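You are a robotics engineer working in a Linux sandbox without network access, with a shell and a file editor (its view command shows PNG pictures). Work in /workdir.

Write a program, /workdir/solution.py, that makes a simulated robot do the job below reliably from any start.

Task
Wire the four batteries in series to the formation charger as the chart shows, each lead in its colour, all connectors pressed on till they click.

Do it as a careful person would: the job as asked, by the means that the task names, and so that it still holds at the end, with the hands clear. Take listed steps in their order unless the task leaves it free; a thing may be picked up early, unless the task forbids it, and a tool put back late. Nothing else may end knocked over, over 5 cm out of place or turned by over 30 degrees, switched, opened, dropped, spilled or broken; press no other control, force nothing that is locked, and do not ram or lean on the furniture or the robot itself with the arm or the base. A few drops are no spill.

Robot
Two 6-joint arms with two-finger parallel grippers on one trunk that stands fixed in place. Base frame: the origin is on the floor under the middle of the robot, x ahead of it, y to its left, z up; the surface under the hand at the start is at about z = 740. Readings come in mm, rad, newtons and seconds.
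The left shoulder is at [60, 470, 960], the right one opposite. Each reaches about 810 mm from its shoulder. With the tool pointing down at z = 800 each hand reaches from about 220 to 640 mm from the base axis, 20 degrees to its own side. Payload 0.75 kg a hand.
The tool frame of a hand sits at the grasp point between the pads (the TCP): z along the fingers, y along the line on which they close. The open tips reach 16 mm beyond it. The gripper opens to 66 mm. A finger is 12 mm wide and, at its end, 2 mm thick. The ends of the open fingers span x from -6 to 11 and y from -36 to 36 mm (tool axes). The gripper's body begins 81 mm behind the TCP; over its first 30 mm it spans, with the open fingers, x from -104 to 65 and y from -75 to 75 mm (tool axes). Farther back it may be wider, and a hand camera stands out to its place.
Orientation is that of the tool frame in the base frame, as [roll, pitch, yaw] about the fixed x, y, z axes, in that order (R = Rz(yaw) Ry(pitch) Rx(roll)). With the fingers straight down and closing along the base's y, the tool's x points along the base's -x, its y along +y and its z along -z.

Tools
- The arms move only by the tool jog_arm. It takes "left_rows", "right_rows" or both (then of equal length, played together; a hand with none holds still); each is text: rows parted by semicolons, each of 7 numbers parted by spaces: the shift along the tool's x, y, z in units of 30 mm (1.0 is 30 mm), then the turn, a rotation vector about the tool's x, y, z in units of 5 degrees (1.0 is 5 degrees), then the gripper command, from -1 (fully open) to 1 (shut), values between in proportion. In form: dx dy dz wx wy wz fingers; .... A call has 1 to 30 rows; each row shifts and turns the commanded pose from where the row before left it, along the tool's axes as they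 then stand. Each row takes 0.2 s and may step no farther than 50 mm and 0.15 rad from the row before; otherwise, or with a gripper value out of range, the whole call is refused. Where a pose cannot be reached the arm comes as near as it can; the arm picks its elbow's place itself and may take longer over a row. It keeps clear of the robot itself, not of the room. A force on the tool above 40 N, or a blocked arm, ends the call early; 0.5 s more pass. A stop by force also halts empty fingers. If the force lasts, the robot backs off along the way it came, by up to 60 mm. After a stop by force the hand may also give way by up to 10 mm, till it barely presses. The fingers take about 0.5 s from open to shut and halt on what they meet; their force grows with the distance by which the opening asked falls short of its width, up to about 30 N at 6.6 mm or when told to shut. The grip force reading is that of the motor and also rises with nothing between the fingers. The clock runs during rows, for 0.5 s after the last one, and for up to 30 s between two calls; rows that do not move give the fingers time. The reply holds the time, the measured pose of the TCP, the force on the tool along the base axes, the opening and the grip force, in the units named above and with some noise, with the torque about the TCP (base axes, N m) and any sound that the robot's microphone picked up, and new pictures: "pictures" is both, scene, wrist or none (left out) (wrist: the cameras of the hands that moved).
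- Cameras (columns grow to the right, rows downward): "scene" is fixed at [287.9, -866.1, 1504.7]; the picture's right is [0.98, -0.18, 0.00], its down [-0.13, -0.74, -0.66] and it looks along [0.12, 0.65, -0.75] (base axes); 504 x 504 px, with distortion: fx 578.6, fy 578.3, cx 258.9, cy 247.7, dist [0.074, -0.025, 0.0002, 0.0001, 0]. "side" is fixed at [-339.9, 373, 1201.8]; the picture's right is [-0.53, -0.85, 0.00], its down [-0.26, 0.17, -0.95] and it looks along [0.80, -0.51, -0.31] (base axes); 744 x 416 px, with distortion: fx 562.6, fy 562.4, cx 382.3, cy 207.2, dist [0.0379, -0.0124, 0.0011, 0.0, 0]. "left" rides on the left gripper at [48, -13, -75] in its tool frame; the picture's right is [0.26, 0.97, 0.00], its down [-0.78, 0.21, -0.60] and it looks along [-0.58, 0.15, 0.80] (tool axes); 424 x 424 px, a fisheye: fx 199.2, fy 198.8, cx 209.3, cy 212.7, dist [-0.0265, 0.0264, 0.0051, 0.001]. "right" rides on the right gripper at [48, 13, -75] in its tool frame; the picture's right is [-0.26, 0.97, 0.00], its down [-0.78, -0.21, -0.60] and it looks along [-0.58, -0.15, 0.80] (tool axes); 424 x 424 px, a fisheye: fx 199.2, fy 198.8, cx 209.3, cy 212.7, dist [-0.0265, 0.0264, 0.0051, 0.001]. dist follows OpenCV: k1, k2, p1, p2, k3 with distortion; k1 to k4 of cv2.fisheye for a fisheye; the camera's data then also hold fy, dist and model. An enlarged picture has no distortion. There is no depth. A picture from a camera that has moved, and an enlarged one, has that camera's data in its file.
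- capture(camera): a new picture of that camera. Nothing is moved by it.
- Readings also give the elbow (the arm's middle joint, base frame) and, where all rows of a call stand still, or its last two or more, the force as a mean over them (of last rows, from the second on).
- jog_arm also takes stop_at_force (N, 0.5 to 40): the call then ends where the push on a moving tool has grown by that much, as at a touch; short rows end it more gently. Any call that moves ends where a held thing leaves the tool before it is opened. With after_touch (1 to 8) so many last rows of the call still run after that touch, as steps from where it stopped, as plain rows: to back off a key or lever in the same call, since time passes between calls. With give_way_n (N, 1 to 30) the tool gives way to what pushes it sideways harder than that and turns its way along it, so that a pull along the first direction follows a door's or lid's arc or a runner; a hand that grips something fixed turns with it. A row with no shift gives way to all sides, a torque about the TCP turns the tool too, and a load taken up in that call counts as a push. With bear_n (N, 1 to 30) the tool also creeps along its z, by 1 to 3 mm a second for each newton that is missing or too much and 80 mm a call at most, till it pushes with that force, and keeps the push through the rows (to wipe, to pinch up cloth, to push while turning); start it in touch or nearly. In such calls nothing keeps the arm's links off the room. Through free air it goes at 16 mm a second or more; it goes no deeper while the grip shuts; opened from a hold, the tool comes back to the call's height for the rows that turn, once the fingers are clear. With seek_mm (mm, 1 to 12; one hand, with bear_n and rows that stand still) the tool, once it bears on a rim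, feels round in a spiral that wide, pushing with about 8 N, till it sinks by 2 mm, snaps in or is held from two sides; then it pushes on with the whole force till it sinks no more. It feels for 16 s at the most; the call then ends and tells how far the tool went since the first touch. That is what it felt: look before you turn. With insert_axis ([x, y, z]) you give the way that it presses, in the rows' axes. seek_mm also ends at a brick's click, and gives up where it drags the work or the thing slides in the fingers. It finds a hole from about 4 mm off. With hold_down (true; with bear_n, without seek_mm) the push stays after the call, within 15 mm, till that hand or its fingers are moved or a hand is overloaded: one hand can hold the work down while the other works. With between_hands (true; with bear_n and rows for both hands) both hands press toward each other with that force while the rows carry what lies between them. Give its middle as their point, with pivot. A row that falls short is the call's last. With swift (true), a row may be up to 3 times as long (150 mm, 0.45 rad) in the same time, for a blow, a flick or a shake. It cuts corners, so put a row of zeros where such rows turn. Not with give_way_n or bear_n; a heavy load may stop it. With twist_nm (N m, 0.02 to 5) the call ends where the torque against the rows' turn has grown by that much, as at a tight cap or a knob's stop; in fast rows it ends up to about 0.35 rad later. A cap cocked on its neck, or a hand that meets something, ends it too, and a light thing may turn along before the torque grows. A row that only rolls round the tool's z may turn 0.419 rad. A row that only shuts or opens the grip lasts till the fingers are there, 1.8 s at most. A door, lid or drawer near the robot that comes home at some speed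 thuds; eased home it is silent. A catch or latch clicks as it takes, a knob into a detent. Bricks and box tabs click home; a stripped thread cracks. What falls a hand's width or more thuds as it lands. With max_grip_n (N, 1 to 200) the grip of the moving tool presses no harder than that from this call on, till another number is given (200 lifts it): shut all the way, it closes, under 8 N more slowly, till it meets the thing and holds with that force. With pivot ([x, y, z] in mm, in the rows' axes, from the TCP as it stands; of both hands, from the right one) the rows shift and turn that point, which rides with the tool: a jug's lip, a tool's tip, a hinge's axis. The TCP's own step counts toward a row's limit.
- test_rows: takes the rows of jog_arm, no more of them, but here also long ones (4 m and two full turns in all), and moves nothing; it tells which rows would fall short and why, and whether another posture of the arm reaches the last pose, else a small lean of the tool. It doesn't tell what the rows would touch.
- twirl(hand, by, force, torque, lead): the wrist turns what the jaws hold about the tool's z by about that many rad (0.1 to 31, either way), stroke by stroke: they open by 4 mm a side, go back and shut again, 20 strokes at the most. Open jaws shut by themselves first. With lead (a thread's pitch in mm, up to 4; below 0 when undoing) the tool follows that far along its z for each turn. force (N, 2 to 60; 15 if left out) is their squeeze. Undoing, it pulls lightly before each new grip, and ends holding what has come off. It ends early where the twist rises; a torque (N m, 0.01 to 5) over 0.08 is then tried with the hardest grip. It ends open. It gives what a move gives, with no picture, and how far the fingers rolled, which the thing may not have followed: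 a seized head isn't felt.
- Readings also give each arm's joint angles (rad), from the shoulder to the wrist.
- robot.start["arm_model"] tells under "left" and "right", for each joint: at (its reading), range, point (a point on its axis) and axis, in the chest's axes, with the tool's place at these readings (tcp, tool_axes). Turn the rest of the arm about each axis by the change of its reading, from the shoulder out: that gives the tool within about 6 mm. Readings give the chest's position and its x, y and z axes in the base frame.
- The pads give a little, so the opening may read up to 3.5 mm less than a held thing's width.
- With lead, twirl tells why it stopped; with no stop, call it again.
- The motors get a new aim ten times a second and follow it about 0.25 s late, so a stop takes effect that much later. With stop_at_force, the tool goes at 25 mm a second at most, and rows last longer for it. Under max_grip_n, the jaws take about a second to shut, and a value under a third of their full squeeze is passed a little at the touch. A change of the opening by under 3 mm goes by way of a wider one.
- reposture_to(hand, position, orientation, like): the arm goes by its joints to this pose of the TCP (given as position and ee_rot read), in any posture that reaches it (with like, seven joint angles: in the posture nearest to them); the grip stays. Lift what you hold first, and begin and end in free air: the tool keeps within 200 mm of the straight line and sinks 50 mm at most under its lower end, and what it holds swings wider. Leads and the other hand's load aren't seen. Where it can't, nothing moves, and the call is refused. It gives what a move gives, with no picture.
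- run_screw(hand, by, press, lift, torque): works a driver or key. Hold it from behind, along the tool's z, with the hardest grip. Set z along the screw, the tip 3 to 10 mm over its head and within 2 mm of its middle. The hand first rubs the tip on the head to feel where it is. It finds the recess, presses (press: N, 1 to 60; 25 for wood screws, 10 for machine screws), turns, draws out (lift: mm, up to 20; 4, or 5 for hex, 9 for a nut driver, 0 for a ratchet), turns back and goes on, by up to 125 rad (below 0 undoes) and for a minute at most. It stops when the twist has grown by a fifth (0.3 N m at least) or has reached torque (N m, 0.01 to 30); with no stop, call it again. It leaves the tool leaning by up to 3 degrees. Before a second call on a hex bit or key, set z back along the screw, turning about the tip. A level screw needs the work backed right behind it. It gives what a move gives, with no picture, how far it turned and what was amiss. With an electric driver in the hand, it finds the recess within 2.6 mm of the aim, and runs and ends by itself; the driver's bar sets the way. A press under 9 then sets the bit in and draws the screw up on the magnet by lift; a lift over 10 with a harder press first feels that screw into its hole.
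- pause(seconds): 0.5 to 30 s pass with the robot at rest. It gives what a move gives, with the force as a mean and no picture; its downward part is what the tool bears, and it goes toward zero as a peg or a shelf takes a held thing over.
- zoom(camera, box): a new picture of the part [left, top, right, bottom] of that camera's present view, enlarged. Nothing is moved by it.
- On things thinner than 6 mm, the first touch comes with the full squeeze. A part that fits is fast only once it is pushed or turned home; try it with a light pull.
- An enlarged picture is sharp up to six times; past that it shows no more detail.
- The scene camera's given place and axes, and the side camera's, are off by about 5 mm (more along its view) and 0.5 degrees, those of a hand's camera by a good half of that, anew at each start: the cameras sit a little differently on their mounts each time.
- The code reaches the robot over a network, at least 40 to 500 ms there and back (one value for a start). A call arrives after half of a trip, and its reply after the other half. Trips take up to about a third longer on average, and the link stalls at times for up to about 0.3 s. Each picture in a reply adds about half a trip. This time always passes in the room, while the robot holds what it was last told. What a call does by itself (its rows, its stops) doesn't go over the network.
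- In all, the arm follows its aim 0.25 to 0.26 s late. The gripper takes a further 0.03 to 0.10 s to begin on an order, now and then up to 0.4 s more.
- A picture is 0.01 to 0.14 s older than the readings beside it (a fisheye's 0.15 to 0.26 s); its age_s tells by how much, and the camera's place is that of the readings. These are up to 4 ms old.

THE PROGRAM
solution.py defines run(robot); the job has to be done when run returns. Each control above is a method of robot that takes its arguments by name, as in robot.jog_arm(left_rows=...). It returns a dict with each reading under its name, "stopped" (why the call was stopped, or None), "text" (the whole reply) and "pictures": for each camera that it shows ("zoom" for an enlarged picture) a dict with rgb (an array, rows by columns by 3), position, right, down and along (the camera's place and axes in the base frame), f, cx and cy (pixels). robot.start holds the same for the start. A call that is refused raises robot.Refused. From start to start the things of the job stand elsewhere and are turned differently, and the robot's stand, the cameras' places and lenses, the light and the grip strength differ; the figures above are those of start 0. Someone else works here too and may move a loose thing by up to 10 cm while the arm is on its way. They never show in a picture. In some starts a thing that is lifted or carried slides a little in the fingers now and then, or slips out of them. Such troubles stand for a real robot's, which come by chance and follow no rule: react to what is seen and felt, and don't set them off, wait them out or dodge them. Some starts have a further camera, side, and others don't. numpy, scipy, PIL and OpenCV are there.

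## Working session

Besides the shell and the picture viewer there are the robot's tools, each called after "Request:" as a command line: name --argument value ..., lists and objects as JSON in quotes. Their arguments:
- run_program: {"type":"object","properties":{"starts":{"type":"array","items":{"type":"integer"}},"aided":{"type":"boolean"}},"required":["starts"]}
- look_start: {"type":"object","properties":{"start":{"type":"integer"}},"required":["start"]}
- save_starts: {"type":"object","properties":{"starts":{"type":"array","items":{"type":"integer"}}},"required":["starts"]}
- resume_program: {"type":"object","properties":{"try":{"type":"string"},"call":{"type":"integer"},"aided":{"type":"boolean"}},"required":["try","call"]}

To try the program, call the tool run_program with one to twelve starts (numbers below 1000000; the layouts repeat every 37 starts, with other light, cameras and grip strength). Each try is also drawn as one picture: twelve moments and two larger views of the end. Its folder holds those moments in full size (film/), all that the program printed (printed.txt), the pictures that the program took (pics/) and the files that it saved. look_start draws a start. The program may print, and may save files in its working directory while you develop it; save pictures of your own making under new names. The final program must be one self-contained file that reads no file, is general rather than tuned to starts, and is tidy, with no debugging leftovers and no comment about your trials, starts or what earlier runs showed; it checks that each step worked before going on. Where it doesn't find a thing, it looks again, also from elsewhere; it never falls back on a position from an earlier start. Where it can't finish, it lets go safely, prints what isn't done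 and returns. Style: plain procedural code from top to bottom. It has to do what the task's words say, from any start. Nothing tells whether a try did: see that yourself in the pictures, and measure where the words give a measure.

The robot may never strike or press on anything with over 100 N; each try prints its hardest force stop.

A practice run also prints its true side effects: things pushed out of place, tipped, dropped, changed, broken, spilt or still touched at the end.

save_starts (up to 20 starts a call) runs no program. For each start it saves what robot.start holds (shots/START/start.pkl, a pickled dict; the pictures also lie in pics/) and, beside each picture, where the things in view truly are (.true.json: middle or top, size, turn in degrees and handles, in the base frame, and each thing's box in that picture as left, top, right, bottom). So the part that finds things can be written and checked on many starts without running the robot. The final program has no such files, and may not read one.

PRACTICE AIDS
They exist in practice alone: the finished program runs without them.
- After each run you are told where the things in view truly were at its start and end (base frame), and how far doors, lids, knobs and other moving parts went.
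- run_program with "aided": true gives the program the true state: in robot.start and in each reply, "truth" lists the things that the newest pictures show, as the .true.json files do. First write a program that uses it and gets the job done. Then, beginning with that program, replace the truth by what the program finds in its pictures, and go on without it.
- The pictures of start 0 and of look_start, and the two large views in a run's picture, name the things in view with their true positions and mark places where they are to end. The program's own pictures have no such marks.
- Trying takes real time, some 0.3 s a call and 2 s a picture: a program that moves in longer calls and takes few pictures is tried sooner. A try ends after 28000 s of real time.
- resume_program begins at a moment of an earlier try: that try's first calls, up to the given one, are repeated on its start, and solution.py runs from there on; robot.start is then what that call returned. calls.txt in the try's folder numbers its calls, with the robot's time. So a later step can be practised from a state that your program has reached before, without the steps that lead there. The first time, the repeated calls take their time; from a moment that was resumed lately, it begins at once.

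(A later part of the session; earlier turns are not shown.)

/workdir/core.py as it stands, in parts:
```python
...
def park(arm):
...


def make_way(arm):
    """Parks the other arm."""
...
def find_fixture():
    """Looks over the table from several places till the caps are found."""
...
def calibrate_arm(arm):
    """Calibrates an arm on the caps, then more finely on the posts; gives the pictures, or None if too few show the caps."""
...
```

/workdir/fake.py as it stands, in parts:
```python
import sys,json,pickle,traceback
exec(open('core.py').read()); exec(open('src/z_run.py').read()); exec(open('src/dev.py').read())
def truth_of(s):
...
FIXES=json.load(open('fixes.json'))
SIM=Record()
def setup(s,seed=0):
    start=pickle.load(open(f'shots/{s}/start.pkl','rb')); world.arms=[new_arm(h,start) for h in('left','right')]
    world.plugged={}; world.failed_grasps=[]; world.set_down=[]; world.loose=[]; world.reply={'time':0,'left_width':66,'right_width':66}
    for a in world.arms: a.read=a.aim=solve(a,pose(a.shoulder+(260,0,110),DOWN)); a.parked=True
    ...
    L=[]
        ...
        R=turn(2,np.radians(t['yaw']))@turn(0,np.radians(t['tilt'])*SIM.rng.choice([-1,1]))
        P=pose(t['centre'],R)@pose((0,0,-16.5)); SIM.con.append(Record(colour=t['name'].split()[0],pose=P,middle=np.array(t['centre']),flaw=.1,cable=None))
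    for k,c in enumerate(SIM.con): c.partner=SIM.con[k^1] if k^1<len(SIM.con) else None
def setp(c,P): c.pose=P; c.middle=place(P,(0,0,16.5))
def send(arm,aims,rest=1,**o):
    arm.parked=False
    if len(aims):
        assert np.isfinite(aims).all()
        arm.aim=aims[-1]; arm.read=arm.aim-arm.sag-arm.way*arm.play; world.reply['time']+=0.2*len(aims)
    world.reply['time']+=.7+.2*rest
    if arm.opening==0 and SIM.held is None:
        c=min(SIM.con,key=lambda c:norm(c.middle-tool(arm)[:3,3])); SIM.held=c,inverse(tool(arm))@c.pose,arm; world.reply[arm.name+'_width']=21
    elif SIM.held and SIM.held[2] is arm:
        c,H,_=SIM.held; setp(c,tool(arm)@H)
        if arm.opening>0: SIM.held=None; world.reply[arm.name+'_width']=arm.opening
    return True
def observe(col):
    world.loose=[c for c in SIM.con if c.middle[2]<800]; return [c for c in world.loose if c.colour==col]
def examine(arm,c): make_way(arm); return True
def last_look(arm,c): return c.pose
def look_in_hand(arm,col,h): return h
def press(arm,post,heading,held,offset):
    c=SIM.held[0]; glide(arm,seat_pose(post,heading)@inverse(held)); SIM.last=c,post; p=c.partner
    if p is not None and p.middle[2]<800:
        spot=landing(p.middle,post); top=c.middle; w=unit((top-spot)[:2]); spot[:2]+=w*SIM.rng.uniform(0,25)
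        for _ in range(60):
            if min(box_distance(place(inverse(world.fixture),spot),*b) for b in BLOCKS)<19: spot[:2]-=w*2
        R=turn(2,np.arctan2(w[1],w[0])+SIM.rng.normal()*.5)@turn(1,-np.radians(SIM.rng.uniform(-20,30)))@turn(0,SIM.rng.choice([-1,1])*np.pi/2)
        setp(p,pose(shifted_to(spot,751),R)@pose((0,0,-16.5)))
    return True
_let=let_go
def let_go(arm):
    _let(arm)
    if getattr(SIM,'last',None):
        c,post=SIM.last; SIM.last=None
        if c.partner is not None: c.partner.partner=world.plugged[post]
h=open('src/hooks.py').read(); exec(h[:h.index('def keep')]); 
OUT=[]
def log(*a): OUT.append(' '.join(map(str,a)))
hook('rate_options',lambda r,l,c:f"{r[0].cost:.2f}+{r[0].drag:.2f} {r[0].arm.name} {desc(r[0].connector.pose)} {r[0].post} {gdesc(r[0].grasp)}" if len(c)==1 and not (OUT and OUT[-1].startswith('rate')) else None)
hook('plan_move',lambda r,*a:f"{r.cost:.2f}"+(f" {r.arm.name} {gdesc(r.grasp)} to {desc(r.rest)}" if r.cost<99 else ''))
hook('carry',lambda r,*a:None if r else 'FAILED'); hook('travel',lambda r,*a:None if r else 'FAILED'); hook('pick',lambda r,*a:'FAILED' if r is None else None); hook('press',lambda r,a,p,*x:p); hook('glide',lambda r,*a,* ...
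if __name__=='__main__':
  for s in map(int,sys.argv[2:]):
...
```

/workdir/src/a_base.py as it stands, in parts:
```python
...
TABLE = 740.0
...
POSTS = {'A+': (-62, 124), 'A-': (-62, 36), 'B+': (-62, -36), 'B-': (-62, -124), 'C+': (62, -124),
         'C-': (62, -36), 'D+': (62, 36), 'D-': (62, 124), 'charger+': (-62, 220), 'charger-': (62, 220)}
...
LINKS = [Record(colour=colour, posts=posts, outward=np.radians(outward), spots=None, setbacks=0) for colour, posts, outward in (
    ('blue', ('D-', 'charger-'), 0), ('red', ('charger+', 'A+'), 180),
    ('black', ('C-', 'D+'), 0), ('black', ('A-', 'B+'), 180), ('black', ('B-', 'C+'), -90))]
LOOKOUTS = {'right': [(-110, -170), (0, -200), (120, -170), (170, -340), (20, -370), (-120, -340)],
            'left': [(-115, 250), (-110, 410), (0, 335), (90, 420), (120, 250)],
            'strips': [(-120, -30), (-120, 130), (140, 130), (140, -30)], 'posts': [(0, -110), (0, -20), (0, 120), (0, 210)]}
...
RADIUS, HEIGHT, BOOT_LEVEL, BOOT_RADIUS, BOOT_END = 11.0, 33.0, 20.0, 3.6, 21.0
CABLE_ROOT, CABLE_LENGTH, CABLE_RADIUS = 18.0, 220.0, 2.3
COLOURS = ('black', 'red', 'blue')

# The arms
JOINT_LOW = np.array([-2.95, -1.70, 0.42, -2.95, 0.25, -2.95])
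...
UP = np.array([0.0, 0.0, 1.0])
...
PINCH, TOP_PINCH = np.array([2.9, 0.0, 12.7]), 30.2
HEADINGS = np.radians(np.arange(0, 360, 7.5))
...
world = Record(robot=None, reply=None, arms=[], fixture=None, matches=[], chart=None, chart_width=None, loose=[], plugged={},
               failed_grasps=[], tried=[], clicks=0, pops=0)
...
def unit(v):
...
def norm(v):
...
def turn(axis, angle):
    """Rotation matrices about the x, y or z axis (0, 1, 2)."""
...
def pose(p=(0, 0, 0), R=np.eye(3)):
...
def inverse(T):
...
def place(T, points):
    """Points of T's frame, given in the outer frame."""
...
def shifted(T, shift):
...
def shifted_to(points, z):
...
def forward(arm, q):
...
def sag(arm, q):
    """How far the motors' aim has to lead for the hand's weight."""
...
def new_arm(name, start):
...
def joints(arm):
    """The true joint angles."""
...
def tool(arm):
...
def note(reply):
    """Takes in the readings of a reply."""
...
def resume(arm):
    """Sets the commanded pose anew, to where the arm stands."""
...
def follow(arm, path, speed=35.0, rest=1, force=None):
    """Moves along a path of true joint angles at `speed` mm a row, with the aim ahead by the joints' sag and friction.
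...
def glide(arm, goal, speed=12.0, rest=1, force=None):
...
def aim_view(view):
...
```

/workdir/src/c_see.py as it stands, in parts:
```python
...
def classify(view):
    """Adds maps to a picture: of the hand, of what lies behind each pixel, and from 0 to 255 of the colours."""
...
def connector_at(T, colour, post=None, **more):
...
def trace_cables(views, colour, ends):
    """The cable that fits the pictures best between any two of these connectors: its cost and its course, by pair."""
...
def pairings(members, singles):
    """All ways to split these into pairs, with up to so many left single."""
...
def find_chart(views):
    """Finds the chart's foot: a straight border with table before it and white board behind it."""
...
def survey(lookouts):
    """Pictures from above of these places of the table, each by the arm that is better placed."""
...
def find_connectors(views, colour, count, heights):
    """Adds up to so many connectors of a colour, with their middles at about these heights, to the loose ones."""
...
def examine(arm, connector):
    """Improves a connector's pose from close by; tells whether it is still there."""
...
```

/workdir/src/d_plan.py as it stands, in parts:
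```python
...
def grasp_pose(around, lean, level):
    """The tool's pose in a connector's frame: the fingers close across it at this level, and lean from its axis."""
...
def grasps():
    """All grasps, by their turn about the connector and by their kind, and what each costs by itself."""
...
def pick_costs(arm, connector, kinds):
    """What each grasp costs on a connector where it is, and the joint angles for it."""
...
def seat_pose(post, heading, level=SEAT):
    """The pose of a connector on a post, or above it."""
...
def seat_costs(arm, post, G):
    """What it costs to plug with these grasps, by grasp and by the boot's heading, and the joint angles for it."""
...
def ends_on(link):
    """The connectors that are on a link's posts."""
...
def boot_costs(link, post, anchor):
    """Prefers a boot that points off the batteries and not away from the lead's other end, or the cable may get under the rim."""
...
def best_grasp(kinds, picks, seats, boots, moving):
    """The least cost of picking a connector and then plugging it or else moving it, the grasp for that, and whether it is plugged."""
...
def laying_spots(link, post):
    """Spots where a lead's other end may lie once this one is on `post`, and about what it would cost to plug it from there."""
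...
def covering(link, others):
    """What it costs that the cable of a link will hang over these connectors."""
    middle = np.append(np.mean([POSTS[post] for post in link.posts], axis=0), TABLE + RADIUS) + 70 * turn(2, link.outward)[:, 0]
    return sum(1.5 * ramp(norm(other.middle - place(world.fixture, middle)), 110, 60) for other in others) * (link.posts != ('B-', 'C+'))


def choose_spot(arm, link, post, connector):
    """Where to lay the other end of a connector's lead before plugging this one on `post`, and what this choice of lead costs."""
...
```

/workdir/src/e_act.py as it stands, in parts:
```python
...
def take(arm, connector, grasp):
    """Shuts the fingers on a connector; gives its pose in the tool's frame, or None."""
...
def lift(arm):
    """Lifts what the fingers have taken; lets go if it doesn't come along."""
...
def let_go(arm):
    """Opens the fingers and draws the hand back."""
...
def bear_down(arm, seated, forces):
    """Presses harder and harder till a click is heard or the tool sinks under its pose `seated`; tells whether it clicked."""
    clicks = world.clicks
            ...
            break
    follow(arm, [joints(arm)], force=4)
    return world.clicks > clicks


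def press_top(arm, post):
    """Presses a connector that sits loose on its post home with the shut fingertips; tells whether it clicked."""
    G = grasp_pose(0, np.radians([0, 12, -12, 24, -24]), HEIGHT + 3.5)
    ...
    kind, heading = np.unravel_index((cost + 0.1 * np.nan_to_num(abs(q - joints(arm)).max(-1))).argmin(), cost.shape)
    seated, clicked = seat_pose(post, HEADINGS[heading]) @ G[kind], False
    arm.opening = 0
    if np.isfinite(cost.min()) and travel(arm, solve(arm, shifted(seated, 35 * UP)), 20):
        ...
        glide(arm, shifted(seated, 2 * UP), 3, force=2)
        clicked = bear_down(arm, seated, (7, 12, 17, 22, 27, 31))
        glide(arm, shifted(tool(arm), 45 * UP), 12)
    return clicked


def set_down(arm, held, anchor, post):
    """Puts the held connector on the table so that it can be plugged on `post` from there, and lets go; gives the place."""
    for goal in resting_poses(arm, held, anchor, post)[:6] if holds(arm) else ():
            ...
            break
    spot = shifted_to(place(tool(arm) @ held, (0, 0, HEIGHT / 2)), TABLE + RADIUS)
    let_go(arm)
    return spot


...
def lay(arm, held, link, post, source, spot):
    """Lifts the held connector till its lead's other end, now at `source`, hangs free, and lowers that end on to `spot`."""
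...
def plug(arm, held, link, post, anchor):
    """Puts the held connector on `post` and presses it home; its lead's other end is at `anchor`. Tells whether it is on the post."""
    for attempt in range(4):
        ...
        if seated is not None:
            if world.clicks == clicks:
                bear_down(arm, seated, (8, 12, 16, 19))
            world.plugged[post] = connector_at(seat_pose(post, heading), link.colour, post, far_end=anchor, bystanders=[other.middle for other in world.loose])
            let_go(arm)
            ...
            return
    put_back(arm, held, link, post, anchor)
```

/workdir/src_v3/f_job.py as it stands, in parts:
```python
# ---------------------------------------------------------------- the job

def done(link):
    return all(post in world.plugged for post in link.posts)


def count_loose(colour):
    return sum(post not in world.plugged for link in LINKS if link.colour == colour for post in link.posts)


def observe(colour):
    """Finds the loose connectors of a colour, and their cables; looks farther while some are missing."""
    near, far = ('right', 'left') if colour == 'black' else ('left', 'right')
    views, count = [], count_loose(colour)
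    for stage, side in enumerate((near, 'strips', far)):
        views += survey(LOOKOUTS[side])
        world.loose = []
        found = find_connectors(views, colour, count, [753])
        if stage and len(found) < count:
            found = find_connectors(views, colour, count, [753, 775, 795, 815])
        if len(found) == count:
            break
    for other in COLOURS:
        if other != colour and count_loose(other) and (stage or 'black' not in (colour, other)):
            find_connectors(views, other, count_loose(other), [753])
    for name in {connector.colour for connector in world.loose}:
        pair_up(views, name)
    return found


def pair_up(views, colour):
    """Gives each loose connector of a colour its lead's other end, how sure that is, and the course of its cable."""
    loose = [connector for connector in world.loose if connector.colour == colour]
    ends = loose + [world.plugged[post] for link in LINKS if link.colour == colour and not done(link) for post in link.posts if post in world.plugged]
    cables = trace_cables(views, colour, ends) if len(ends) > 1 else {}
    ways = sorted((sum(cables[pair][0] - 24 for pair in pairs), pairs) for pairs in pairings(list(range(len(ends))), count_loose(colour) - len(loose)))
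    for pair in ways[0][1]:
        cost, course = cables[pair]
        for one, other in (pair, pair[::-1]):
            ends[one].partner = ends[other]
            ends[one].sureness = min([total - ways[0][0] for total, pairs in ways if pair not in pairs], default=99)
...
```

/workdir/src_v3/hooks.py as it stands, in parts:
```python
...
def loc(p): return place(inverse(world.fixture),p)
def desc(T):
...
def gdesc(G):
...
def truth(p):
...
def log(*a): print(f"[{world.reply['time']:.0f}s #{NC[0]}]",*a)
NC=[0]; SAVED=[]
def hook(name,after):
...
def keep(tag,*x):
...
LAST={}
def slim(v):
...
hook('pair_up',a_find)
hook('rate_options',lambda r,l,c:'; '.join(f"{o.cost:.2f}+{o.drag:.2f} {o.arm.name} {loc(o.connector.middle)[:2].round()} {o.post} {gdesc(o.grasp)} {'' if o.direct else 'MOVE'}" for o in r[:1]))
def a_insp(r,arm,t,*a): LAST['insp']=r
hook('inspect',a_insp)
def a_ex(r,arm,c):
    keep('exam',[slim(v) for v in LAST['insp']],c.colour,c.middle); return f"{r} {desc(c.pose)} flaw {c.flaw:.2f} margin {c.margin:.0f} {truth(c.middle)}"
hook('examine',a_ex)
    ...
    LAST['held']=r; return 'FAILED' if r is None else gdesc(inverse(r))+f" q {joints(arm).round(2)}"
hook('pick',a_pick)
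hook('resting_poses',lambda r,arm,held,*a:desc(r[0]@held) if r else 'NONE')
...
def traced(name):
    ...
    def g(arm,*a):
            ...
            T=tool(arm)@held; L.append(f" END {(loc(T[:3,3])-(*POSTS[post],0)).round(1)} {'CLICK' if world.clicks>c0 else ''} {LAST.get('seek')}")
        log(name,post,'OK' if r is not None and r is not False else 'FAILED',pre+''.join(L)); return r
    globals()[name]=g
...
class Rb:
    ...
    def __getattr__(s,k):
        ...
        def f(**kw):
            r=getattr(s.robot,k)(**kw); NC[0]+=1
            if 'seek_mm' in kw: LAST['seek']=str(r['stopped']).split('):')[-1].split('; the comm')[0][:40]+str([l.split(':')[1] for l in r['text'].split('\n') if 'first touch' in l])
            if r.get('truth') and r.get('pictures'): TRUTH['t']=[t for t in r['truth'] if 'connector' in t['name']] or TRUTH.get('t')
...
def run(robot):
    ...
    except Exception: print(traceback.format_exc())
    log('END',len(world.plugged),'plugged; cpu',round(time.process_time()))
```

```bash
cd /workdir && cat > ed.py <<'EOF'
def sub(path,pairs):
    s=open(path).read()
    for a,b in pairs:
        if isinstance(a,tuple):
            i=s.index(a[0]); j=s.index(a[1],i) if a[1] else len(s); s=s[:i]+b+s[j:]
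        else:
            assert s.count(a)==1,(path,a,s.count(a)); s=s.replace(a,b)
    open(path,'w').write(s)
EOF
python3 - <<'EOF'
from ed import sub
sub('src/a_base.py',[("CABLE_ROOT, CABLE_LENGTH, CABLE_RADIUS = 18.0, 220.0, 2.3","CABLE_ROOT, CABLE_LENGTH, CABLE_HANGS = 18.0, 220.0, (24.0, 0.0, BOOT_LEVEL)")])
sub('src/d_plan.py',[(" * (link.posts != ('B-', 'C+'))","")])
sub('src/e_act.py',[
('''def set_down(arm, held, anchor, post):
    """Puts the held connector on the table so that it can be plugged on `post` from there, and lets go; gives the place."""''',
'''def set_down(arm, held, link, post, anchor):
    """Puts the held connector on the table so that it can be plugged on `post` from there, and lets go."""'''),
('''    spot = shifted_to(place(tool(arm) @ held, (0, 0, HEIGHT / 2)), TABLE + RADIUS)
    let_go(arm)
    return spot
''','''    for end in ends_on(link):
        end.far_end = shifted_to(place(tool(arm) @ held, (0, 0, HEIGHT / 2)), TABLE + RADIUS)
    let_go(arm)
'''),
("    put_back(arm, held, link, post, anchor)","    set_down(arm, held, link, post, anchor)"),
("; its lead's other end is at `anchor`. Tells whether it is on the post.","; its lead's other end is at `anchor`."),
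('''or the tool sinks under its pose `seated`; tells whether it clicked."""''','''or the tool sinks under its pose `seated`."""'''),
("    follow(arm, [joints(arm)], force=4)\n    return world.clicks > clicks\n","    follow(arm, [joints(arm)], force=4)\n"),
(" with the shut fingertips; tells whether it clicked."," with the shut fingertips."),
("    seated, clicked = seat_pose(post, HEADINGS[heading]) @ G[kind], False\n","    seated, clicks = seat_pose(post, HEADINGS[heading]) @ G[kind], world.clicks\n"),
("        clicked = bear_down(arm, seated, (7, 12, 17, 22, 27, 31))\n","        if world.clicks == clicks:\n            bear_down(arm, seated, (7, 12, 17, 22, 27, 31))\n"),
("        glide(arm, shifted(tool(arm), 45 * UP), 12)\n    return clicked\n","        glide(arm, shifted(tool(arm), 45 * UP), 12)\n"),
])
open('src/f_job.py','w').write('''# ---------------------------------------------------------------- the job

def done(link):
    return sum(end.clicked for end in ends_on(link)) == 2


def count_loose(colour):
    return sum(2 - len(ends_on(link)) for link in LINKS if link.colour == colour)


def observe(colour):
    """Finds the loose connectors of a colour, and their cables; looks farther while some are missing."""
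    near, far = ('right', 'left') if colour == 'black' else ('left', 'right')
    views, count = [], count_loose(colour)
    for stage, side in enumerate((near, 'strips', far)):
        views += survey(LOOKOUTS[side])
        world.loose = []
        found = find_connectors(views, colour, count, [753])
        if stage and len(found) < count:
            found = find_connectors(views, colour, count, [753, 775, 795, 815])
        if len(found) == count:
            break
    for other in COLOURS:
        if other != colour and count_loose(other) and (stage or 'black' not in (colour, other)):
            find_connectors(views, other, count_loose(other), [753])
    for name in {connector.colour for connector in world.loose}:
        pair_up(views, name)
    return found


def mismatch(connector, end):
    """What speaks against a connector being on the lead of a plugged `end`: it isn't where that was left, or it was there before."""
    if end.post is None:
        return 0.0
    return min((norm(connector.middle - end.far_end) / 35) ** 2, 12) - 6 + 10 * any(norm(connector.middle - spot) < 7 for spot in end.bystanders)


def pair_up(views, colour):
    """Gives each loose connector of a colour its lead's other end, how sure that is, and the course of its cable."""
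    loose = [connector for connector in world.loose if connector.colour == colour]
    ends = loose + [ends_on(link)[0] for link in LINKS if link.colour == colour and len(ends_on(link)) == 1]
    cables = trace_cables(views, colour, ends) if len(ends) > 1 else {}
    ways = sorted((sum(cables[one, other][0] + mismatch(ends[one], ends[other]) - 24 for one, other in pairs), pairs)
                  for pairs in pairings(list(range(len(ends))), count_loose(colour) - len(loose)))
    for pair in ways[0][1]:
        cost, course = cables[pair]
        for one, other in (pair, pair[::-1]):
            ends[one].partner = ends[other]
            ends[one].sureness = min([total - ways[0][0] for total, pairs in ways if pair not in pairs], default=99)
            ends[one].cable = np.linspace(course[:-1], course[1:], 3, endpoint=False).reshape(-1, 3) if cost < 15 else None


def check_posts():
    """Looks at the posts from above, and strikes off the connectors whose posts show bare."""
    marks = [tuple(mark[:2]) for match in filter(None, map(match_posts, survey(LOOKOUTS['posts']))) for mark in match.marks]
    world.plugged = {post: end for post, end in world.plugged.items() if marks.count(POSTS[post]) < 2}


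def best_option(link, connectors):
    """The best choice of connector, arm, grasp and post for the next end of a link; None if there is no way."""
    posts, kinds, options = [post for post in link.posts if post not in world.plugged], grasps(), []
    for arm in world.arms:
        picks = [(connector, pick_costs(arm, connector, kinds)) for connector in connectors if norm(connector.middle - arm.shoulder) < 780]
        for post in posts if picks else ():
            seats = seat_costs(arm, post, kinds.poses[0, kinds.direct])
            for connector, pick in picks:
                anchor, rest = (ends_on(link)[0].middle, 0.0) if ends_on(link) else choose_spot(arm, link, post, connector)
                moving = np.inf if connector.post else 3.5 + 0.7 * link.setbacks
                cost, grasp, direct = best_grasp(kinds, pick, seats, boot_costs(link, post, anchor), moving)
                options.append(Record(cost=cost, rest=rest, arm=arm, connector=connector, post=post, grasp=grasp, direct=direct, anchor=anchor))
    return min((option for option in options if option.cost < 11), key=lambda option: option.cost + option.rest, default=None)


def deliver(link, option, held, source):
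    """Plugs the held connector or lays it where it can be plugged from; a first end's partner is fetched from `source` before."""
    arm, anchor = option.arm, option.anchor if ends_on(link) else source
    if option.direct and not ends_on(link):
        world.loose = [other for other in world.loose if other is not option.connector.partner]
        world.tried.append(option.anchor)
        link.setbacks = 0
        if lay(arm, held, link, option.post, source, option.anchor):
            anchor = option.anchor
    (plug if option.direct else set_down)(arm, held, link, option.post, anchor)


def advance(link):
    """Looks for the next end of a link on the table, takes it and delivers it."""
    connectors = observe(link.colour)
    if ends_on(link):
        connectors = [connector for connector in connectors if connector.partner is ends_on(link)[0] and connector.sureness > 5]
    else:
        connectors = [connector for connector in connectors if connector.partner is None or connector.partner.post is None]
    option = best_option(link, connectors)
    if option is not None and examine(option.arm, option.connector):
        connector, option = option.connector, best_option(link, [option.connector])
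    elif option is not None:
        world.tried.append(option.connector.middle)
        link.setbacks += 2
        return
    if option is None:
        link.setbacks += MOST_SETBACKS
        world.tried += [connector.middle for connector in connectors[:1]]
        return
    link.setbacks += 1
    world.tried.append(connector.middle)
    for end in ends_on(link):
        end.far_end = connector.middle
    held = take(option.arm, connector, option.grasp)
    if held is not None and lift(option.arm):
        world.loose = [other for other in world.loose if other is not connector]
        deliver(link, option, held, (connector.partner or connector).middle)


def replug(link, end):
    """Pulls an end off its post and plugs it anew: it hasn't clicked, or its lead's other end can't be had where it lies."""
    del world.plugged[end.post]
    option, pops = best_option(link, [end]), world.pops
    held = option and take(option.arm, end, option.grasp)
    if held is not None and lift(option.arm):
        deliver(link, option, held, end.far_end)
        return
    world.plugged[end.post], link.setbacks = end, MOST_SETBACKS - 1
    if held is not None:
        end.clicked = world.pops == pops
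    check_posts()


def wire(link):
    """Works on a link till both its ends have clicked or the tries are used up."""
    world.loose, world.tried, world.failed_grasps = [], [], []
    for _ in range(12):
        ends, pops = sorted(ends_on(link), key=lambda end: end.clicked), world.pops
        if done(link):
            return
        link.spots = link.spots or {post: laying_spots(link, post) for post in link.posts}
        if ends and (not ends[0].clicked or link.setbacks >= MOST_SETBACKS):
            replug(link, ends[0])
        else:
            advance(link)
            if world.pops > pops:
                check_posts()


''')
sub('src/a_base.py',[("COLOURS = ('black', 'red', 'blue')\n","COLOURS = ('black', 'red', 'blue')\nMOST_SETBACKS = 4\n")])
open('src/z_run.py','w').write('''def set_up(robot):
    """Finds the batteries, calibrates both arms and finds the chart; tells whether that worked."""
    world.robot, world.arms = robot, [new_arm(name, robot.start) for name in ('left', 'right')]
    note(robot.start)
    for arm in world.arms:
        resume(arm)
        park(arm)
    first, views = find_fixture() or find_fixture(), []
    for arm in sorted(world.arms, key=lambda arm: arm is not first):
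        make_way(arm)
        more = first and (calibrate_arm(arm) or calibrate_arm(arm))
        if not more:
            return False
        views += more
    for view in views:
        aim_view(view)
        classify(view)
    find_chart(views + survey(LOOKOUTS['strips']))
    return True


def run(robot):
    if set_up(robot):
        observe('blue')
        charger_links = sorted(LINKS[:2], key=lambda link: covering(link, [other for other in world.loose if other.colour != link.colour]))
        for _ in range(3):
            for link in charger_links + LINKS[2:]:
                wire(link)
            check_posts()
            if all(map(done, LINKS)):
                break
    for arm in world.arms:
        park(arm)
    for link in LINKS:
        if not done(link):
            print(f'Not done: the {link.colour} lead from {link.posts[0]} to {link.posts[1]}.')
''')
EOF
sed -n '/^def advance/,/^def replug/p' src/f_job.py
```

```text
def advance(link):
    """Looks for the next end of a link on the table, takes it and delivers it."""
    connectors = observe(link.colour)
    if ends_on(link):
        connectors = [connector for connector in connectors if connector.partner is ends_on(link)[0] and connector.sureness > 5]
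    else:
        connectors = [connector for connector in connectors if connector.partner is None or connector.partner.post is None]
    option = best_option(link, connectors)
    if option is not None and examine(option.arm, option.connector):
        connector, option = option.connector, best_option(link, [option.connector])
    elif option is not None:
        world.tried.append(option.connector.middle)
        link.setbacks += 2
        return
    if option is None:
        link.setbacks += MOST_SETBACKS
        world.tried += [connector.middle for connector in connectors[:1]]
        return
    link.setbacks += 1
    world.tried.append(connector.middle)
    for end in ends_on(link):
        end.far_end = connector.middle
    held = take(option.arm, connector, option.grasp)
    if held is not None and lift(option.arm):
        world.loose = [other for other in world.loose if other is not connector]
        deliver(link, option, held, (connector.partner or connector).middle)


def replug(link, end):
```

```bash
cd /workdir && python3 - <<'EOF'
from ed import sub
sub('src/f_job.py',[
(("    option = best_option(link, connectors)\n    if option is not None and examine","def replug("),'''    option = best_option(link, connectors)
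    if option is None:
        link.setbacks += MOST_SETBACKS
        return
    connector = option.connector
    for end in ends_on(link):
        end.far_end = connector.middle
    option = best_option(link, [connector]) if examine(option.arm, connector) else None
    link.setbacks += 1 if option else 2
    world.tried.append(connector.middle)
    held = option and take(option.arm, connector, option.grasp)
    if held is not None and lift(option.arm):
        world.loose = [other for other in world.loose if other is not connector]
        deliver(link, option, held, (connector.partner or connector).middle)


'''),
("        world.loose = [other for other in world.loose if other is not option.connector.partner]\n",""),
("3.5 + 0.7 * link.setbacks","3.5 + 0.7 * min(link.setbacks, MOST_SETBACKS)"),
])
sub('src/hooks.py',[
("hook('rate_options',lambda r,l,c:'; '.join(f\"{o.cost:.2f}+{o.drag:.2f} {o.arm.name} {loc(o.connector.middle)[:2].round()} {o.post} {gdesc(o.grasp)} {'' if o.direct else 'MOVE'}\" for o in r[:1]))",
 "hook('best_option',lambda o,l,c:f'NONE of {len(c)}' if o is None else f\"{o.cost:.2f}+{o.rest:.2f} {o.arm.name} {loc(o.connector.middle)[:2].round()} {o.post} {gdesc(o.grasp)} {'' if o.direct else 'MOVE'} anchor {loc(o.anchor)[:2].round()}\")"),
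("def a_insp(r,arm,t,*a): LAST['insp']=r","def a_insp(r,arm,t,*a): LAST['insp']=LAST.get('insp',[])+r"),
("    keep('exam',[slim(v) for v in LAST['insp']],c.colour,c.middle); return f\"{r} {desc(c.pose)} flaw {c.flaw:.2f} margin {c.margin:.0f} {truth(c.middle)}\"",
 "    V=LAST.pop('insp',[]); keep('exam',[slim(v) for v in V],c.colour,c.middle); return f\"{r} {desc(c.pose)} flaw {c.flaw:.2f} views {len(V)} {truth(c.middle)}\""),
("hook('pick',a_pick)","hook('take',a_pick)\nhook('lift',lambda r,arm:None if r else 'FAILED')\nhook('lay',lambda r,arm,held,l,p,s,spot:f\"{r} from {loc(s)[:2].round()} to {loc(spot)[:2].round()} root at {loc(place(tool(arm)@held,CABLE_HANGS)).round()}\")\nhook('check_posts',lambda r:str(list(world.plugged)))\nhook('plug',lambda r,arm,held,l,p,a:p+' '+('OFF' if p not in world.plugged else 'CLICKED' if world.plugged[p].clicked else 'UNCLICKED'))\nhook('replug',lambda r,l,e:'done '+e.post)"),
("        log(name,post,'OK' if r is not None and r is not False else 'FAILED',pre+''.join(L)); return r","        log(name,post,'FAILED' if r is None and name=='lower_on_post' else '',pre+''.join(L)); return r"),
("            r=getattr(s.robot,k)(**kw); NC[0]+=1\n","            if world.reply and world.reply['time']>LIMIT: raise TimeoutError\n            r=getattr(s.robot,k)(**kw); NC[0]+=1\n"),
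("FIXT={}\n","LIMIT=2500\n"),
("len(world.plugged),'plugged; cpu'","sum(getattr(e,'clicked',0) for e in world.plugged.values()),'clicked; cpu'"),
])
EOF
./build.sh; sed -n '60,200p' fake.py
```

```text
    if getattr(SIM,'last',None):
        c,post=SIM.last; SIM.last=None
        if c.partner is not None: c.partner.partner=world.plugged[post]
h=open('src/hooks.py').read(); exec(h[:h.index('def keep')]); 
OUT=[]
def log(*a): OUT.append(' '.join(map(str,a)))
hook('rate_options',lambda r,l,c:f"{r[0].cost:.2f}+{r[0].drag:.2f} {r[0].arm.name} {desc(r[0].connector.pose)} {r[0].post} {gdesc(r[0].grasp)}" if len(c)==1 and not (OUT and OUT[-1].startswith('rate')) else None)
hook('plan_move',lambda r,*a:f"{r.cost:.2f}"+(f" {r.arm.name} {gdesc(r.grasp)} to {desc(r.rest)}" if r.cost<99 else ''))
hook('carry',lambda r,*a:None if r else 'FAILED'); hook('travel',lambda r,*a:None if r else 'FAILED'); hook('pick',lambda r,*a:'FAILED' if r is None else None); hook('press',lambda r,a,p,*x:p); hook('glide',lambda r,*a,**k:None if r else 'FAILED')
if __name__=='__main__':
  for s in map(int,sys.argv[2:]):
    setup(s); OUT.clear(); t0=time.time(); n=0
    if len(SIM.con)<10: print(s,'only',len(SIM.con))
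    try:
        for link in LINKS:
            for _ in range(6):
                if not all(p in world.plugged for p in link.posts): advance(link); n+=1
    except Exception: OUT.append(traceback.format_exc())
    print('==',s,FIXES[str(s)],'plugged',len(world.plugged),'steps',n,'fails',sum('FAILED' in o for o in OUT),f'{time.time()-t0:.0f}s')
    if sys.argv[1]=='v' or (sys.argv[1]=='f' and len(world.plugged)<10): print('\n'.join(OUT))
```

```bash
cd /workdir && python3 - <<'EOF'
s=open('fake.py').read()
head=s[:s.index('def setp')].replace("world.set_down=[]","world.tried=[]; world.clicks=world.pops=0").replace("SIM.con.append(Record(colour=t['name'].split()[0],pose=P,middle=np.array(t['centre']),flaw=.1,cable=None))","SIM.con.append(connector_at(P,t['name'].split()[0],flaw=.1,sureness=99,on=None))").replace("c.partner=SIM.con[k^1] if k^1<len(SIM.con) else None","c.mate=SIM.con[k^1]\n    for l in LINKS: l.spots=None; l.setbacks=0")
body='''def setp(c,P): c.pose=P; c.middle=place(P,(0,0,16.5))
FAULT=float(os.environ.get('FAULT',0))
def send(arm,aims,rest=1):
    arm.parked=False
    if len(aims):
        assert np.isfinite(aims).all()
        arm.aim=aims[-1]; arm.read=arm.aim-sag(arm,arm.aim)-arm.way*arm.play-arm.lead; world.reply['time']+=0.2*len(aims); SIM.path=np.array(aims)
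    world.reply['time']+=.7+.2*rest
    if arm.opening==0 and SIM.held is None and not len(aims):
        c=min(SIM.con,key=lambda c:norm(c.middle-tool(arm)[:3,3])); SIM.held=c,inverse(tool(arm))@c.pose,arm; world.reply[arm.name+'_width']=21; c.on=None
    elif SIM.held and SIM.held[2] is arm:
        c,H,_=SIM.held; setp(c,tool(arm)@H)
        if arm.opening>0: SIM.held=None; world.reply[arm.name+'_width']=arm.opening
    return True
def resume(arm): arm.lead=np.zeros(6)
def observe(col):
    world.loose=[c for c in SIM.con if c.on is None]
    for c in world.loose: c.partner=world.plugged[c.mate.on] if c.mate.on else c.mate
    return [c for c in world.loose if c.colour==col and SIM.rng.random()>=FAULT]
def examine(arm,c): make_way(arm); return SIM.rng.random()>=FAULT
def last_look(arm,c): return c.pose
def look_in_hand(arm,col,h): return h
def check_posts(): pass
def lower_on_post(arm,post,heading,held):
    if SIM.rng.random()<FAULT: return None
    T=seat_pose(post,heading)@inverse(held); glide(arm,T); SIM.held[0].on=post; return T
def bear_down(*a): world.clicks+=SIM.rng.random()>=max(.3,2*FAULT)**(1 if FAULT or len(a[2])<5 else 9)
_lay=lay
def lay(arm,held,link,post,source,spot):
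    r=_lay(arm,held,link,post,source,spot); P=place(forward(arm,SIM.path-sag(arm,SIM.path[0]))@held,CABLE_HANGS)
    hi=P[P[:,2]>P[:,2].max()-25]
    SIM.info=f"{r} {loc(source)[:2].round()}->{loc(spot)[:2].round()} top {P[:,2].max():.0f} near src {norm((hi-source)[:,:2]).min():.0f} end off {norm(P[-1]-spot-225*UP):.0f} rows {len(P)}"
    if r:
        p=SIM.held[0].mate; w=unit((seat_pose(post,0)[:3,3]-spot)[:2]); s=spot+np.append(w*SIM.rng.uniform(0,20)+SIM.rng.normal(size=2)*8,0)
        top=SIM.rng.uniform(-np.pi,np.pi); R=turn(2,top)@turn(1,np.pi/2); side=np.sign(R[:2,1]@w)
        setp(p,pose(s,R@turn(2,np.pi-side*SIM.rng.uniform(0,1.8)))@pose((0,0,-16.5)))
    return r
h=open('src/hooks.py').read(); exec(h[:h.index('def keep')]); 
OUT=[]
def log(*a): OUT.append(' '.join(map(str,a)))
hook('best_option',lambda o,l,c:'NONE' if o is None else f"{o.cost:.2f}+{o.rest:.2f} {o.arm.name} {desc(o.connector.pose)} {o.post} {gdesc(o.grasp)} {'' if o.direct else 'MOVE'}" if len(c)==1 and not (OUT and OUT[-1].startswith('best')) else None)
hook('lay',lambda r,*a:SIM.info); hook('replug',lambda r,*a:'REPLUG'); hook('resting_poses',lambda r,arm,held,*a:desc(r[0]@held) if r else 'FAILED')
hook('carry',lambda r,*a,**k:None if r else 'FAILED'); hook('travel',lambda r,*a:None if r else 'FAILED'); hook('take',lambda r,*a:'FAILED' if r is None else None); hook('plug',lambda r,a,h,l,p,x:p+(f" boot {np.degrees(np.arctan2(*world.plugged[p].pose[1::-1,0])):.0f}" if p in world.plugged else ' FAILED')); hook('glide',lambda r,*a,**k:None if r else 'FAILED')
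if __name__=='__main__':
  for s in map(int,sys.argv[2:]):
    setup(s); OUT.clear(); t0=time.time()
    if len(SIM.con)<10: print(s,'only',len(SIM.con)); continue
    try:
        observe('blue')
        for link in sorted(LINKS[:2], key=lambda link: covering(link, [other for other in world.loose if other.colour != link.colour]))+LINKS[2:]: wire(link)
    except Exception: OUT.append(traceback.format_exc())
    n=sum(map(done,LINKS))
    print('==',s,FIXES[str(s)],'done',n,'moves',sum('resting' in o for o in OUT),'replugs',sum('REPLUG' in o for o in OUT),'fails',sum('FAILED' in o for o in OUT),f'{time.time()-t0:.0f}s',flush=True)
    if sys.argv[1]=='v' or (sys.argv[1]=='f' and (n<5 or any('FAILED' in o for o in OUT))): print('\\n'.join(OUT),flush=True)
'''
open('fake.py','w').write(head+body)
EOF
export OMP_NUM_THREADS=1 OPENBLAS_NUM_THREADS=1; (python3 fake.py v 0 > /tmp/a0 & python3 fake.py v 27 > /tmp/a1; wait); cat /tmp/a0 /tmp/a1 | cut -c1-200
```

```text
== 0 [425, -150] done 5 moves 0 replugs 0 fails 0 65s
best_option 0.14+1.35 left (13.0,382.0,756.0) tilt 0 top@0 boot@63/0 charger+ lean 0 s 11.0 off 0.0 around -158  
lay True [115. 205.]->[-103.  385.] top 982 near src 274 end off 6 rows 11 
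plug charger+ boot 112 
best_option 2.73+0.00 left (-98.7,350.6,751.0) tilt 90 top@-168 boot@-78/15 A+ lean 63 s 30.2 off 0.0 around 75  
plug A+ boot 60 
best_option 0.21+2.28 left (80.0,476.0,756.0) tilt 0 top@0 boot@8/0 charger- lean 12 s 11.0 off 0.0 around -8  
lay True [ 42. 330.]->[ 57. 385.] top 1055 near src 2 end off 7 rows 33 
plug charger- boot 68 
best_option 1.63+0.00 left (51.3,370.0,751.0) tilt 90 top@67 boot@-23/23 D- lean 44 s 30.2 off 0.0 around -67  
plug D- boot 150 
best_option 0.10+1.27 right (74.0,-415.0,756.0) tilt 0 top@0 boot@-162/0 C- lean 0 s 11.0 off 0.0 around 158  
lay True [-139. -389.]->[ 167. -185.] top 973 near src 341 end off 4 rows 17 
plug C- boot -53 
best_option 1.37+0.00 right (165.2,-182.0,751.0) tilt 90 top@-98 boot@172/26 D+ lean 44 s 30.2 off 0.0 around -60  
plug D+ boot -8 
best_option 0.10+1.46 right (54.0,-229.0,756.0) tilt 0 top@0 boot@169/0 B+ lean 0 s 11.0 off 0.0 around -173  
lay True [-151. -273.]->[-123. -215.] top 1045 near src 0 end off 6 rows 30 
plug B+ boot -128 
best_option 1.81+0.00 right (-116.6,-206.1,751.0) tilt 90 top@-108 boot@-18/-7 A- lean -51 s 30.2 off 0.0 around -90  
plug A- boot -135 
best_option 0.14+0.54 right (64.0,-281.0,756.0) tilt 0 top@0 boot@91/0 C+ lean 0 s 11.0 off 0.0 around -165  cpu 5
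lay True [-141. -329.]->[  57. -295.] top 986 near src 199 end off 11 rows 21 
plug C+ boot -98 
best_option 1.76+0.00 right (73.5,-278.3,751.0) tilt 90 top@103 boot@13/47 B- lean 70 s 30.2 off 0.0 around -38  
plug B- boot -15 
== 27 [525, 0] done 4 moves 8 replugs 3 fails 0 50s
best_option 0.32+2.19 left (64.0,416.0,756.0) tilt 0 top@0 boot@-92/0 charger- lean -12 s 11.0 off 0.0 around -158  
lay True [-142.  372.]->[-23. 375.] top 1045 near src 1 end off 9 rows 45 
plug charger- boot 112 
best_option 1.84+0.00 left (-28.7,353.2,751.0) tilt 90 top@147 boot@-123/59 D- lean 44 s 30.2 off 0.0 around 38  
plug D- boot 135 
best_option 0.11+1.02 left (54.0,361.0,756.0) tilt 0 top@0 boot@128/0 charger+ lean 12 s 11.0 off 0.0 around -0  
lay True [-151.  317.]->[-103.  385.] top 1045 near src 1 end off 8 rows 26 
plug charger+ boot 112 
best_option 1.41+0.00 left (-91.3,351.7,751.0) tilt 90 top@140 boot@-130/-10 A+ lean 70 s 8.0 off 0.0 around 112  
plug A+ boot 105 
best_option 0.45+3.39 right (54.0,-229.0,756.0) tilt 0 top@0 boot@-98/0 C- lean 35 s 11.0 off 0.0 around -15  
lay True [-152. -274.]->[  57. -215.] top 987 near src 217 end off 12 rows 10 
plug C- boot -98 
best_option 3.86+0.00 right (55.1,-202.1,751.0) tilt 90 top@105 boot@15/3 D+ lean -90 s 5.5 off 0.0 around 82 MOVE 
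resting_poses (167.0,-165.0,761.0) tilt 130 top@-135 boot@130/-6 
best_option 4.81+0.00 right (166.8,-164.9,760.9) tilt 130 top@-135 boot@130/-6 D+ lean 80 s 5.5 off 0.0 around -98 MOVE 
resting_poses (167.0,-165.0,759.8) tilt 120 top@-135 boot@131/-6 
best_option 5.54+0.00 right (166.9,-165.1,759.6) tilt 120 top@-135 boot@131/-6 D+ lean 70 s 5.5 off 0.0 around -98 MOVE 
resting_poses (167.0,-165.0,759.8) tilt 120 top@-135 boot@131/-6 
best_option 6.24+0.00 right (166.9,-165.1,759.5) tilt 120 top@-135 boot@131/-6 D+ lean 70 s 5.5 off 0.0 around -98 MOVE 
resting_poses (167.0,-165.0,759.8) tilt 120 top@-135 boot@131/-6 
best_option 0.42+4.25 right (62.0,-36.0,846.5) tilt 0 top@0 boot@-98/0 C- lean 35 s 11.0 off 0.0 around -15  
lay True [ 167. -165.]->[ 137. -205.] top 997 near src 43 end off 21 rows 10 
plug C- boot -98 
replug REPLUG 
best_option 4.16+0.00 right (139.5,-174.1,751.0) tilt 90 top@59 boot@149/37 D+ lean -125 s 8.0 off 0.0 around -128 MOVE 
resting_poses (167.0,-165.0,754.4) tilt 85 top@45 boot@139/37 
best_option 4.91+0.00 right (166.9,-165.1,754.1) tilt 85 top@45 boot@139/37 D+ lean -125 s 8.0 off 0.0 around -128 MOVE 
resting_poses (167.0,-165.0,754.4) tilt 85 top@45 boot@139/37 
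best_option 5.61+0.00 right (166.9,-165.1,754.1) tilt 85 top@45 boot@139/37 D+ lean -125 s 8.0 off 0.0 around -128 MOVE 
resting_poses (167.0,-165.0,754.4) tilt 85 top@45 boot@139/37 
best_option 6.31+0.00 right (166.9,-165.1,754.0) tilt 85 top@45 boot@139/37 D+ lean -125 s 8.0 off 0.0 around -128 MOVE 
resting_poses (167.0,-165.0,754.4) tilt 85 top@45 boot@139/37 
best_option 0.38+4.64 right (62.0,-36.0,846.5) tilt 0 top@0 boot@-98/0 C- lean 35 s 11.0 off 0.0 around -15  
lay True [ 167. -165.]->[  97. -215.] top 1001 near src 75 end off 26 rows 10 
plug C- boot -98 
replug REPLUG 
best_option 0.38+5.14 right (62.0,-36.0,846.5) tilt 0 top@0 boot@-98/0 C- lean 35 s 11.0 off 0.0 around -15  
lay True [  97. -215.]->[  97. -215.] top 1199 near src 4 end off 14 rows 27 
plug C- boot -98 
replug REPLUG 
best_option 0.16+0.79 right (53.0,-339.0,756.0) tilt 0 top@0 boot@135/0 B+ lean -12 s 11.0 off 0.0 around 158  
lay True [-151. -383.]->[-123. -215.] top 1067 near src 8 end off 12 rows 38 
plug B+ boot -128 
best_option 1.66+0.00 right (-123.1,-196.6,751.0) tilt 90 top@-177 boot@93/-2 A- lean 70 s 5.5 off 0.0 around -90  
plug A- boot -83 
best_option 0.70+0.89 right (-43.0,-184.0,756.0) tilt 0 top@0 boot@-169/0 B- lean 0 s 30.2 off 0.0 around 53  
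lay True [  82. -172.]->[-113. -285.] top 1004 near src 206 end off 32 rows 11 
plug B- boot -112 
best_option 1.67+0.00 right (-120.9,-249.9,751.0) tilt 90 top@18 boot@108/10 C+ lean -57 s 30.2 off 0.0 around -98  
plug C+ boot -173 
```

```bash
cd /workdir && cat > r5.py <<'EOF'
import sys; sys.argv=['x','q']
__name__='x'; exec(open('fake.py').read())
lean=np.array([0,24,35,44,51,57,63,70,80,-24,-35,-44,-51,-57,-63,-70,-80])
print(' '*16,' '.join(f'{l:4d}' for l in lean))
for s in (27,4,1,11,33):
    setup(s); print(s,FIXES[str(s)])
    for p in('D-','charger-','A+','charger+'): world.plugged[p]=1
    for post in ('D+','C-'):
        for arm in world.arms:
          for lev in (TOP_PINCH,11):
            G=grasp_pose(0*lean,np.radians(lean),lev+0.*lean); c=seat_costs(arm,post,G)[0].min(1)
            print(f'{post} {arm.name:6s} {lev:5.1f} ',' '.join(f'{v:4.1f}' if v<99 else '   -' for v in c))
    world.plugged={}
EOF
python3 r5.py
```

```text
                    0   24   35   44   51   57   63   70   80  -24  -35  -44  -51  -57  -63  -70  -80
27 [525, 0]
D+ left    30.2     -    -  0.2  0.3  0.5  0.7  1.5    -    -    -  0.2  0.3  0.5  0.6  0.8    -    -
D+ left    11.0     -    -  0.2  0.3  0.5  1.0  1.8    -    -    -  0.2  0.3  0.6  1.1    -    -    -
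D+ right   30.2     -    -    -  0.4  0.5  1.3    -    -    -    -    -  0.3  0.4  0.6  0.8    -    -
D+ right   11.0     -    -    -  0.5  1.5    -    -    -    -    -    -  0.4  0.4  1.0    -    -    -
C- left    30.2     -    -    -  0.4  0.5  1.3    -    -    -    -    -  0.3  0.4  0.6  0.8    -    -
C- left    11.0     -    -    -  0.5  1.5    -    -    -    -    -    -  0.4  0.4  1.0    -    -    -
C- right   30.2     -    -  0.2  0.3  0.5  0.6  0.7  1.0  2.2    -  0.2  0.3  0.5  0.6  0.8    -    -
C- right   11.0     -    -  0.2  0.3  0.5  0.6  1.1  2.3    -    -  0.2  0.3  0.5  1.1    -    -    -
4 [525, -50]
D+ left    30.2     -    -  0.8  0.3  0.5  0.9  1.9    -    -    -    -  0.3  0.4  0.6  0.9    -    -
D+ left    11.0     -    -  0.5  0.5  0.9  1.5    -    -    -    -  0.8  0.3  0.4  1.1    -    -    -
D+ right   30.2     -    -  0.2  0.3  0.4  0.7  1.5    -    -    -  0.2  0.3  0.4  0.6  0.9    -    -
D+ right   11.0     -    -  0.2  0.3  0.6  1.1  1.9    -    -    -  0.2  0.3  0.5  1.2    -    -    -
C- left    30.2     -    -    -    -    -    -    -    -    -    -    -    -    -  0.8  1.0    -    -
C- left    11.0     -    -    -    -    -    -    -    -    -    -    -    -    -  1.8    -    -    -
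C- right   30.2     -  0.1  0.2  0.3  0.5  0.6  0.7  0.9  1.9  0.1  0.2  0.3  0.5  0.6  0.8    -    -
C- right   11.0     -  0.1  0.2  0.3  0.5  0.6  0.9  1.9    -  0.1  0.2  0.3  0.5  1.0    -    -    -
1 [475, 0]
D+ left    30.2     -  0.1  0.2  0.3  0.5  0.7  1.5    -    -  0.1  0.2  0.3  0.5  0.6  0.7    -    -
D+ left    11.0     -  0.1  0.2  0.3  0.5  1.0  1.8    -    -  0.1  0.2  0.3  0.5  1.0    -    -    -
D+ right   30.2     -    -  0.2  0.3  0.5  0.8  1.7    -    -    -  0.2  0.3  0.4  0.6  0.8    -    -
D+ right   11.0     -    -  0.2  0.3  0.7  1.3  2.2    -    -    -  0.2  0.3  0.5  1.0    -    -    -
C- left    30.2     -    -  0.2  0.3  0.5  0.8  1.7    -    -    -  0.2  0.3  0.4  0.6  0.8    -    -
C- left    11.0     -    -  0.2  0.3  0.7  1.3  2.2    -    -    -  0.2  0.3  0.5  1.0    -    -    -
C- right   30.2     -  0.1  0.2  0.3  0.5  0.6  0.7  0.9  1.7  0.1  0.2  0.3  0.5  0.6  0.7    -    -
C- right   11.0     -  0.1  0.2  0.3  0.5  0.6  0.8  1.8    -  0.1  0.2  0.3  0.5  1.0    -    -    -
11 [525, -100]
D+ left    30.2     -    -    -    -  1.1    -    -    -    -    -    -    -  0.5  0.6  0.9    -    -
D+ left    11.0     -    -    -    -    -    -    -    -    -    -    -    -  0.7  1.4    -    -    -
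D+ right   30.2     -  0.2  0.2  0.3  0.5  0.7  1.5    -    -  0.1  0.2  0.3  0.5  0.6  0.7    -    -
D+ right   11.0     -  0.1  0.2  0.3  0.5  1.0  1.8    -    -  0.1  0.2  0.3  0.5  1.0    -    -    -
C- left    30.2     -    -    -    -    -    -    -    -    -    -    -    -    -    -    -    -    -
C- left    11.0     -    -    -    -    -    -    -    -    -    -    -    -    -    -    -    -    -
C- right   30.2     -  0.1  0.2  0.3  0.5  0.6  0.7  0.9  1.7  0.1  0.2  0.3  0.5  0.6  0.8    -    -
C- right   11.0     -  0.1  0.2  0.3  0.5  0.6  0.8  1.8    -  0.1  0.2  0.3  0.5  1.0    -    -    -
33 [525, -150]
D+ left    30.2     -    -    -    -    -    -    -    -    -    -    -    -    -    -    -    -    -
D+ left    11.0     -    -    -    -    -    -    -    -    -    -    -    -    -    -    -    -    -
D+ right   30.2     -  0.1  0.2  0.3  0.5  0.7  1.5    -    -  0.1  0.2  0.3  0.5  0.6  0.7    -    -
D+ right   11.0     -  0.1  0.2  0.3  0.6  1.0  1.9    -    -  0.1  0.2  0.3  0.5  0.9    -    -    -
C- left    30.2     -    -    -    -    -    -    -    -    -    -    -    -    -    -    -    -    -
C- left    11.0     -    -    -    -    -    -    -    -    -    -    -    -    -    -    -    -    -
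C- right   30.2     -  0.1  0.2  0.3  0.5  0.6  0.7  0.9  1.6  0.1  0.2  0.3  0.5  0.6  0.8    -    -
C- right   11.0     -  0.1  0.2  0.3  0.5  0.6  0.8  1.8    -  0.1  0.2  0.3  0.5  1.1    -    -    -
```

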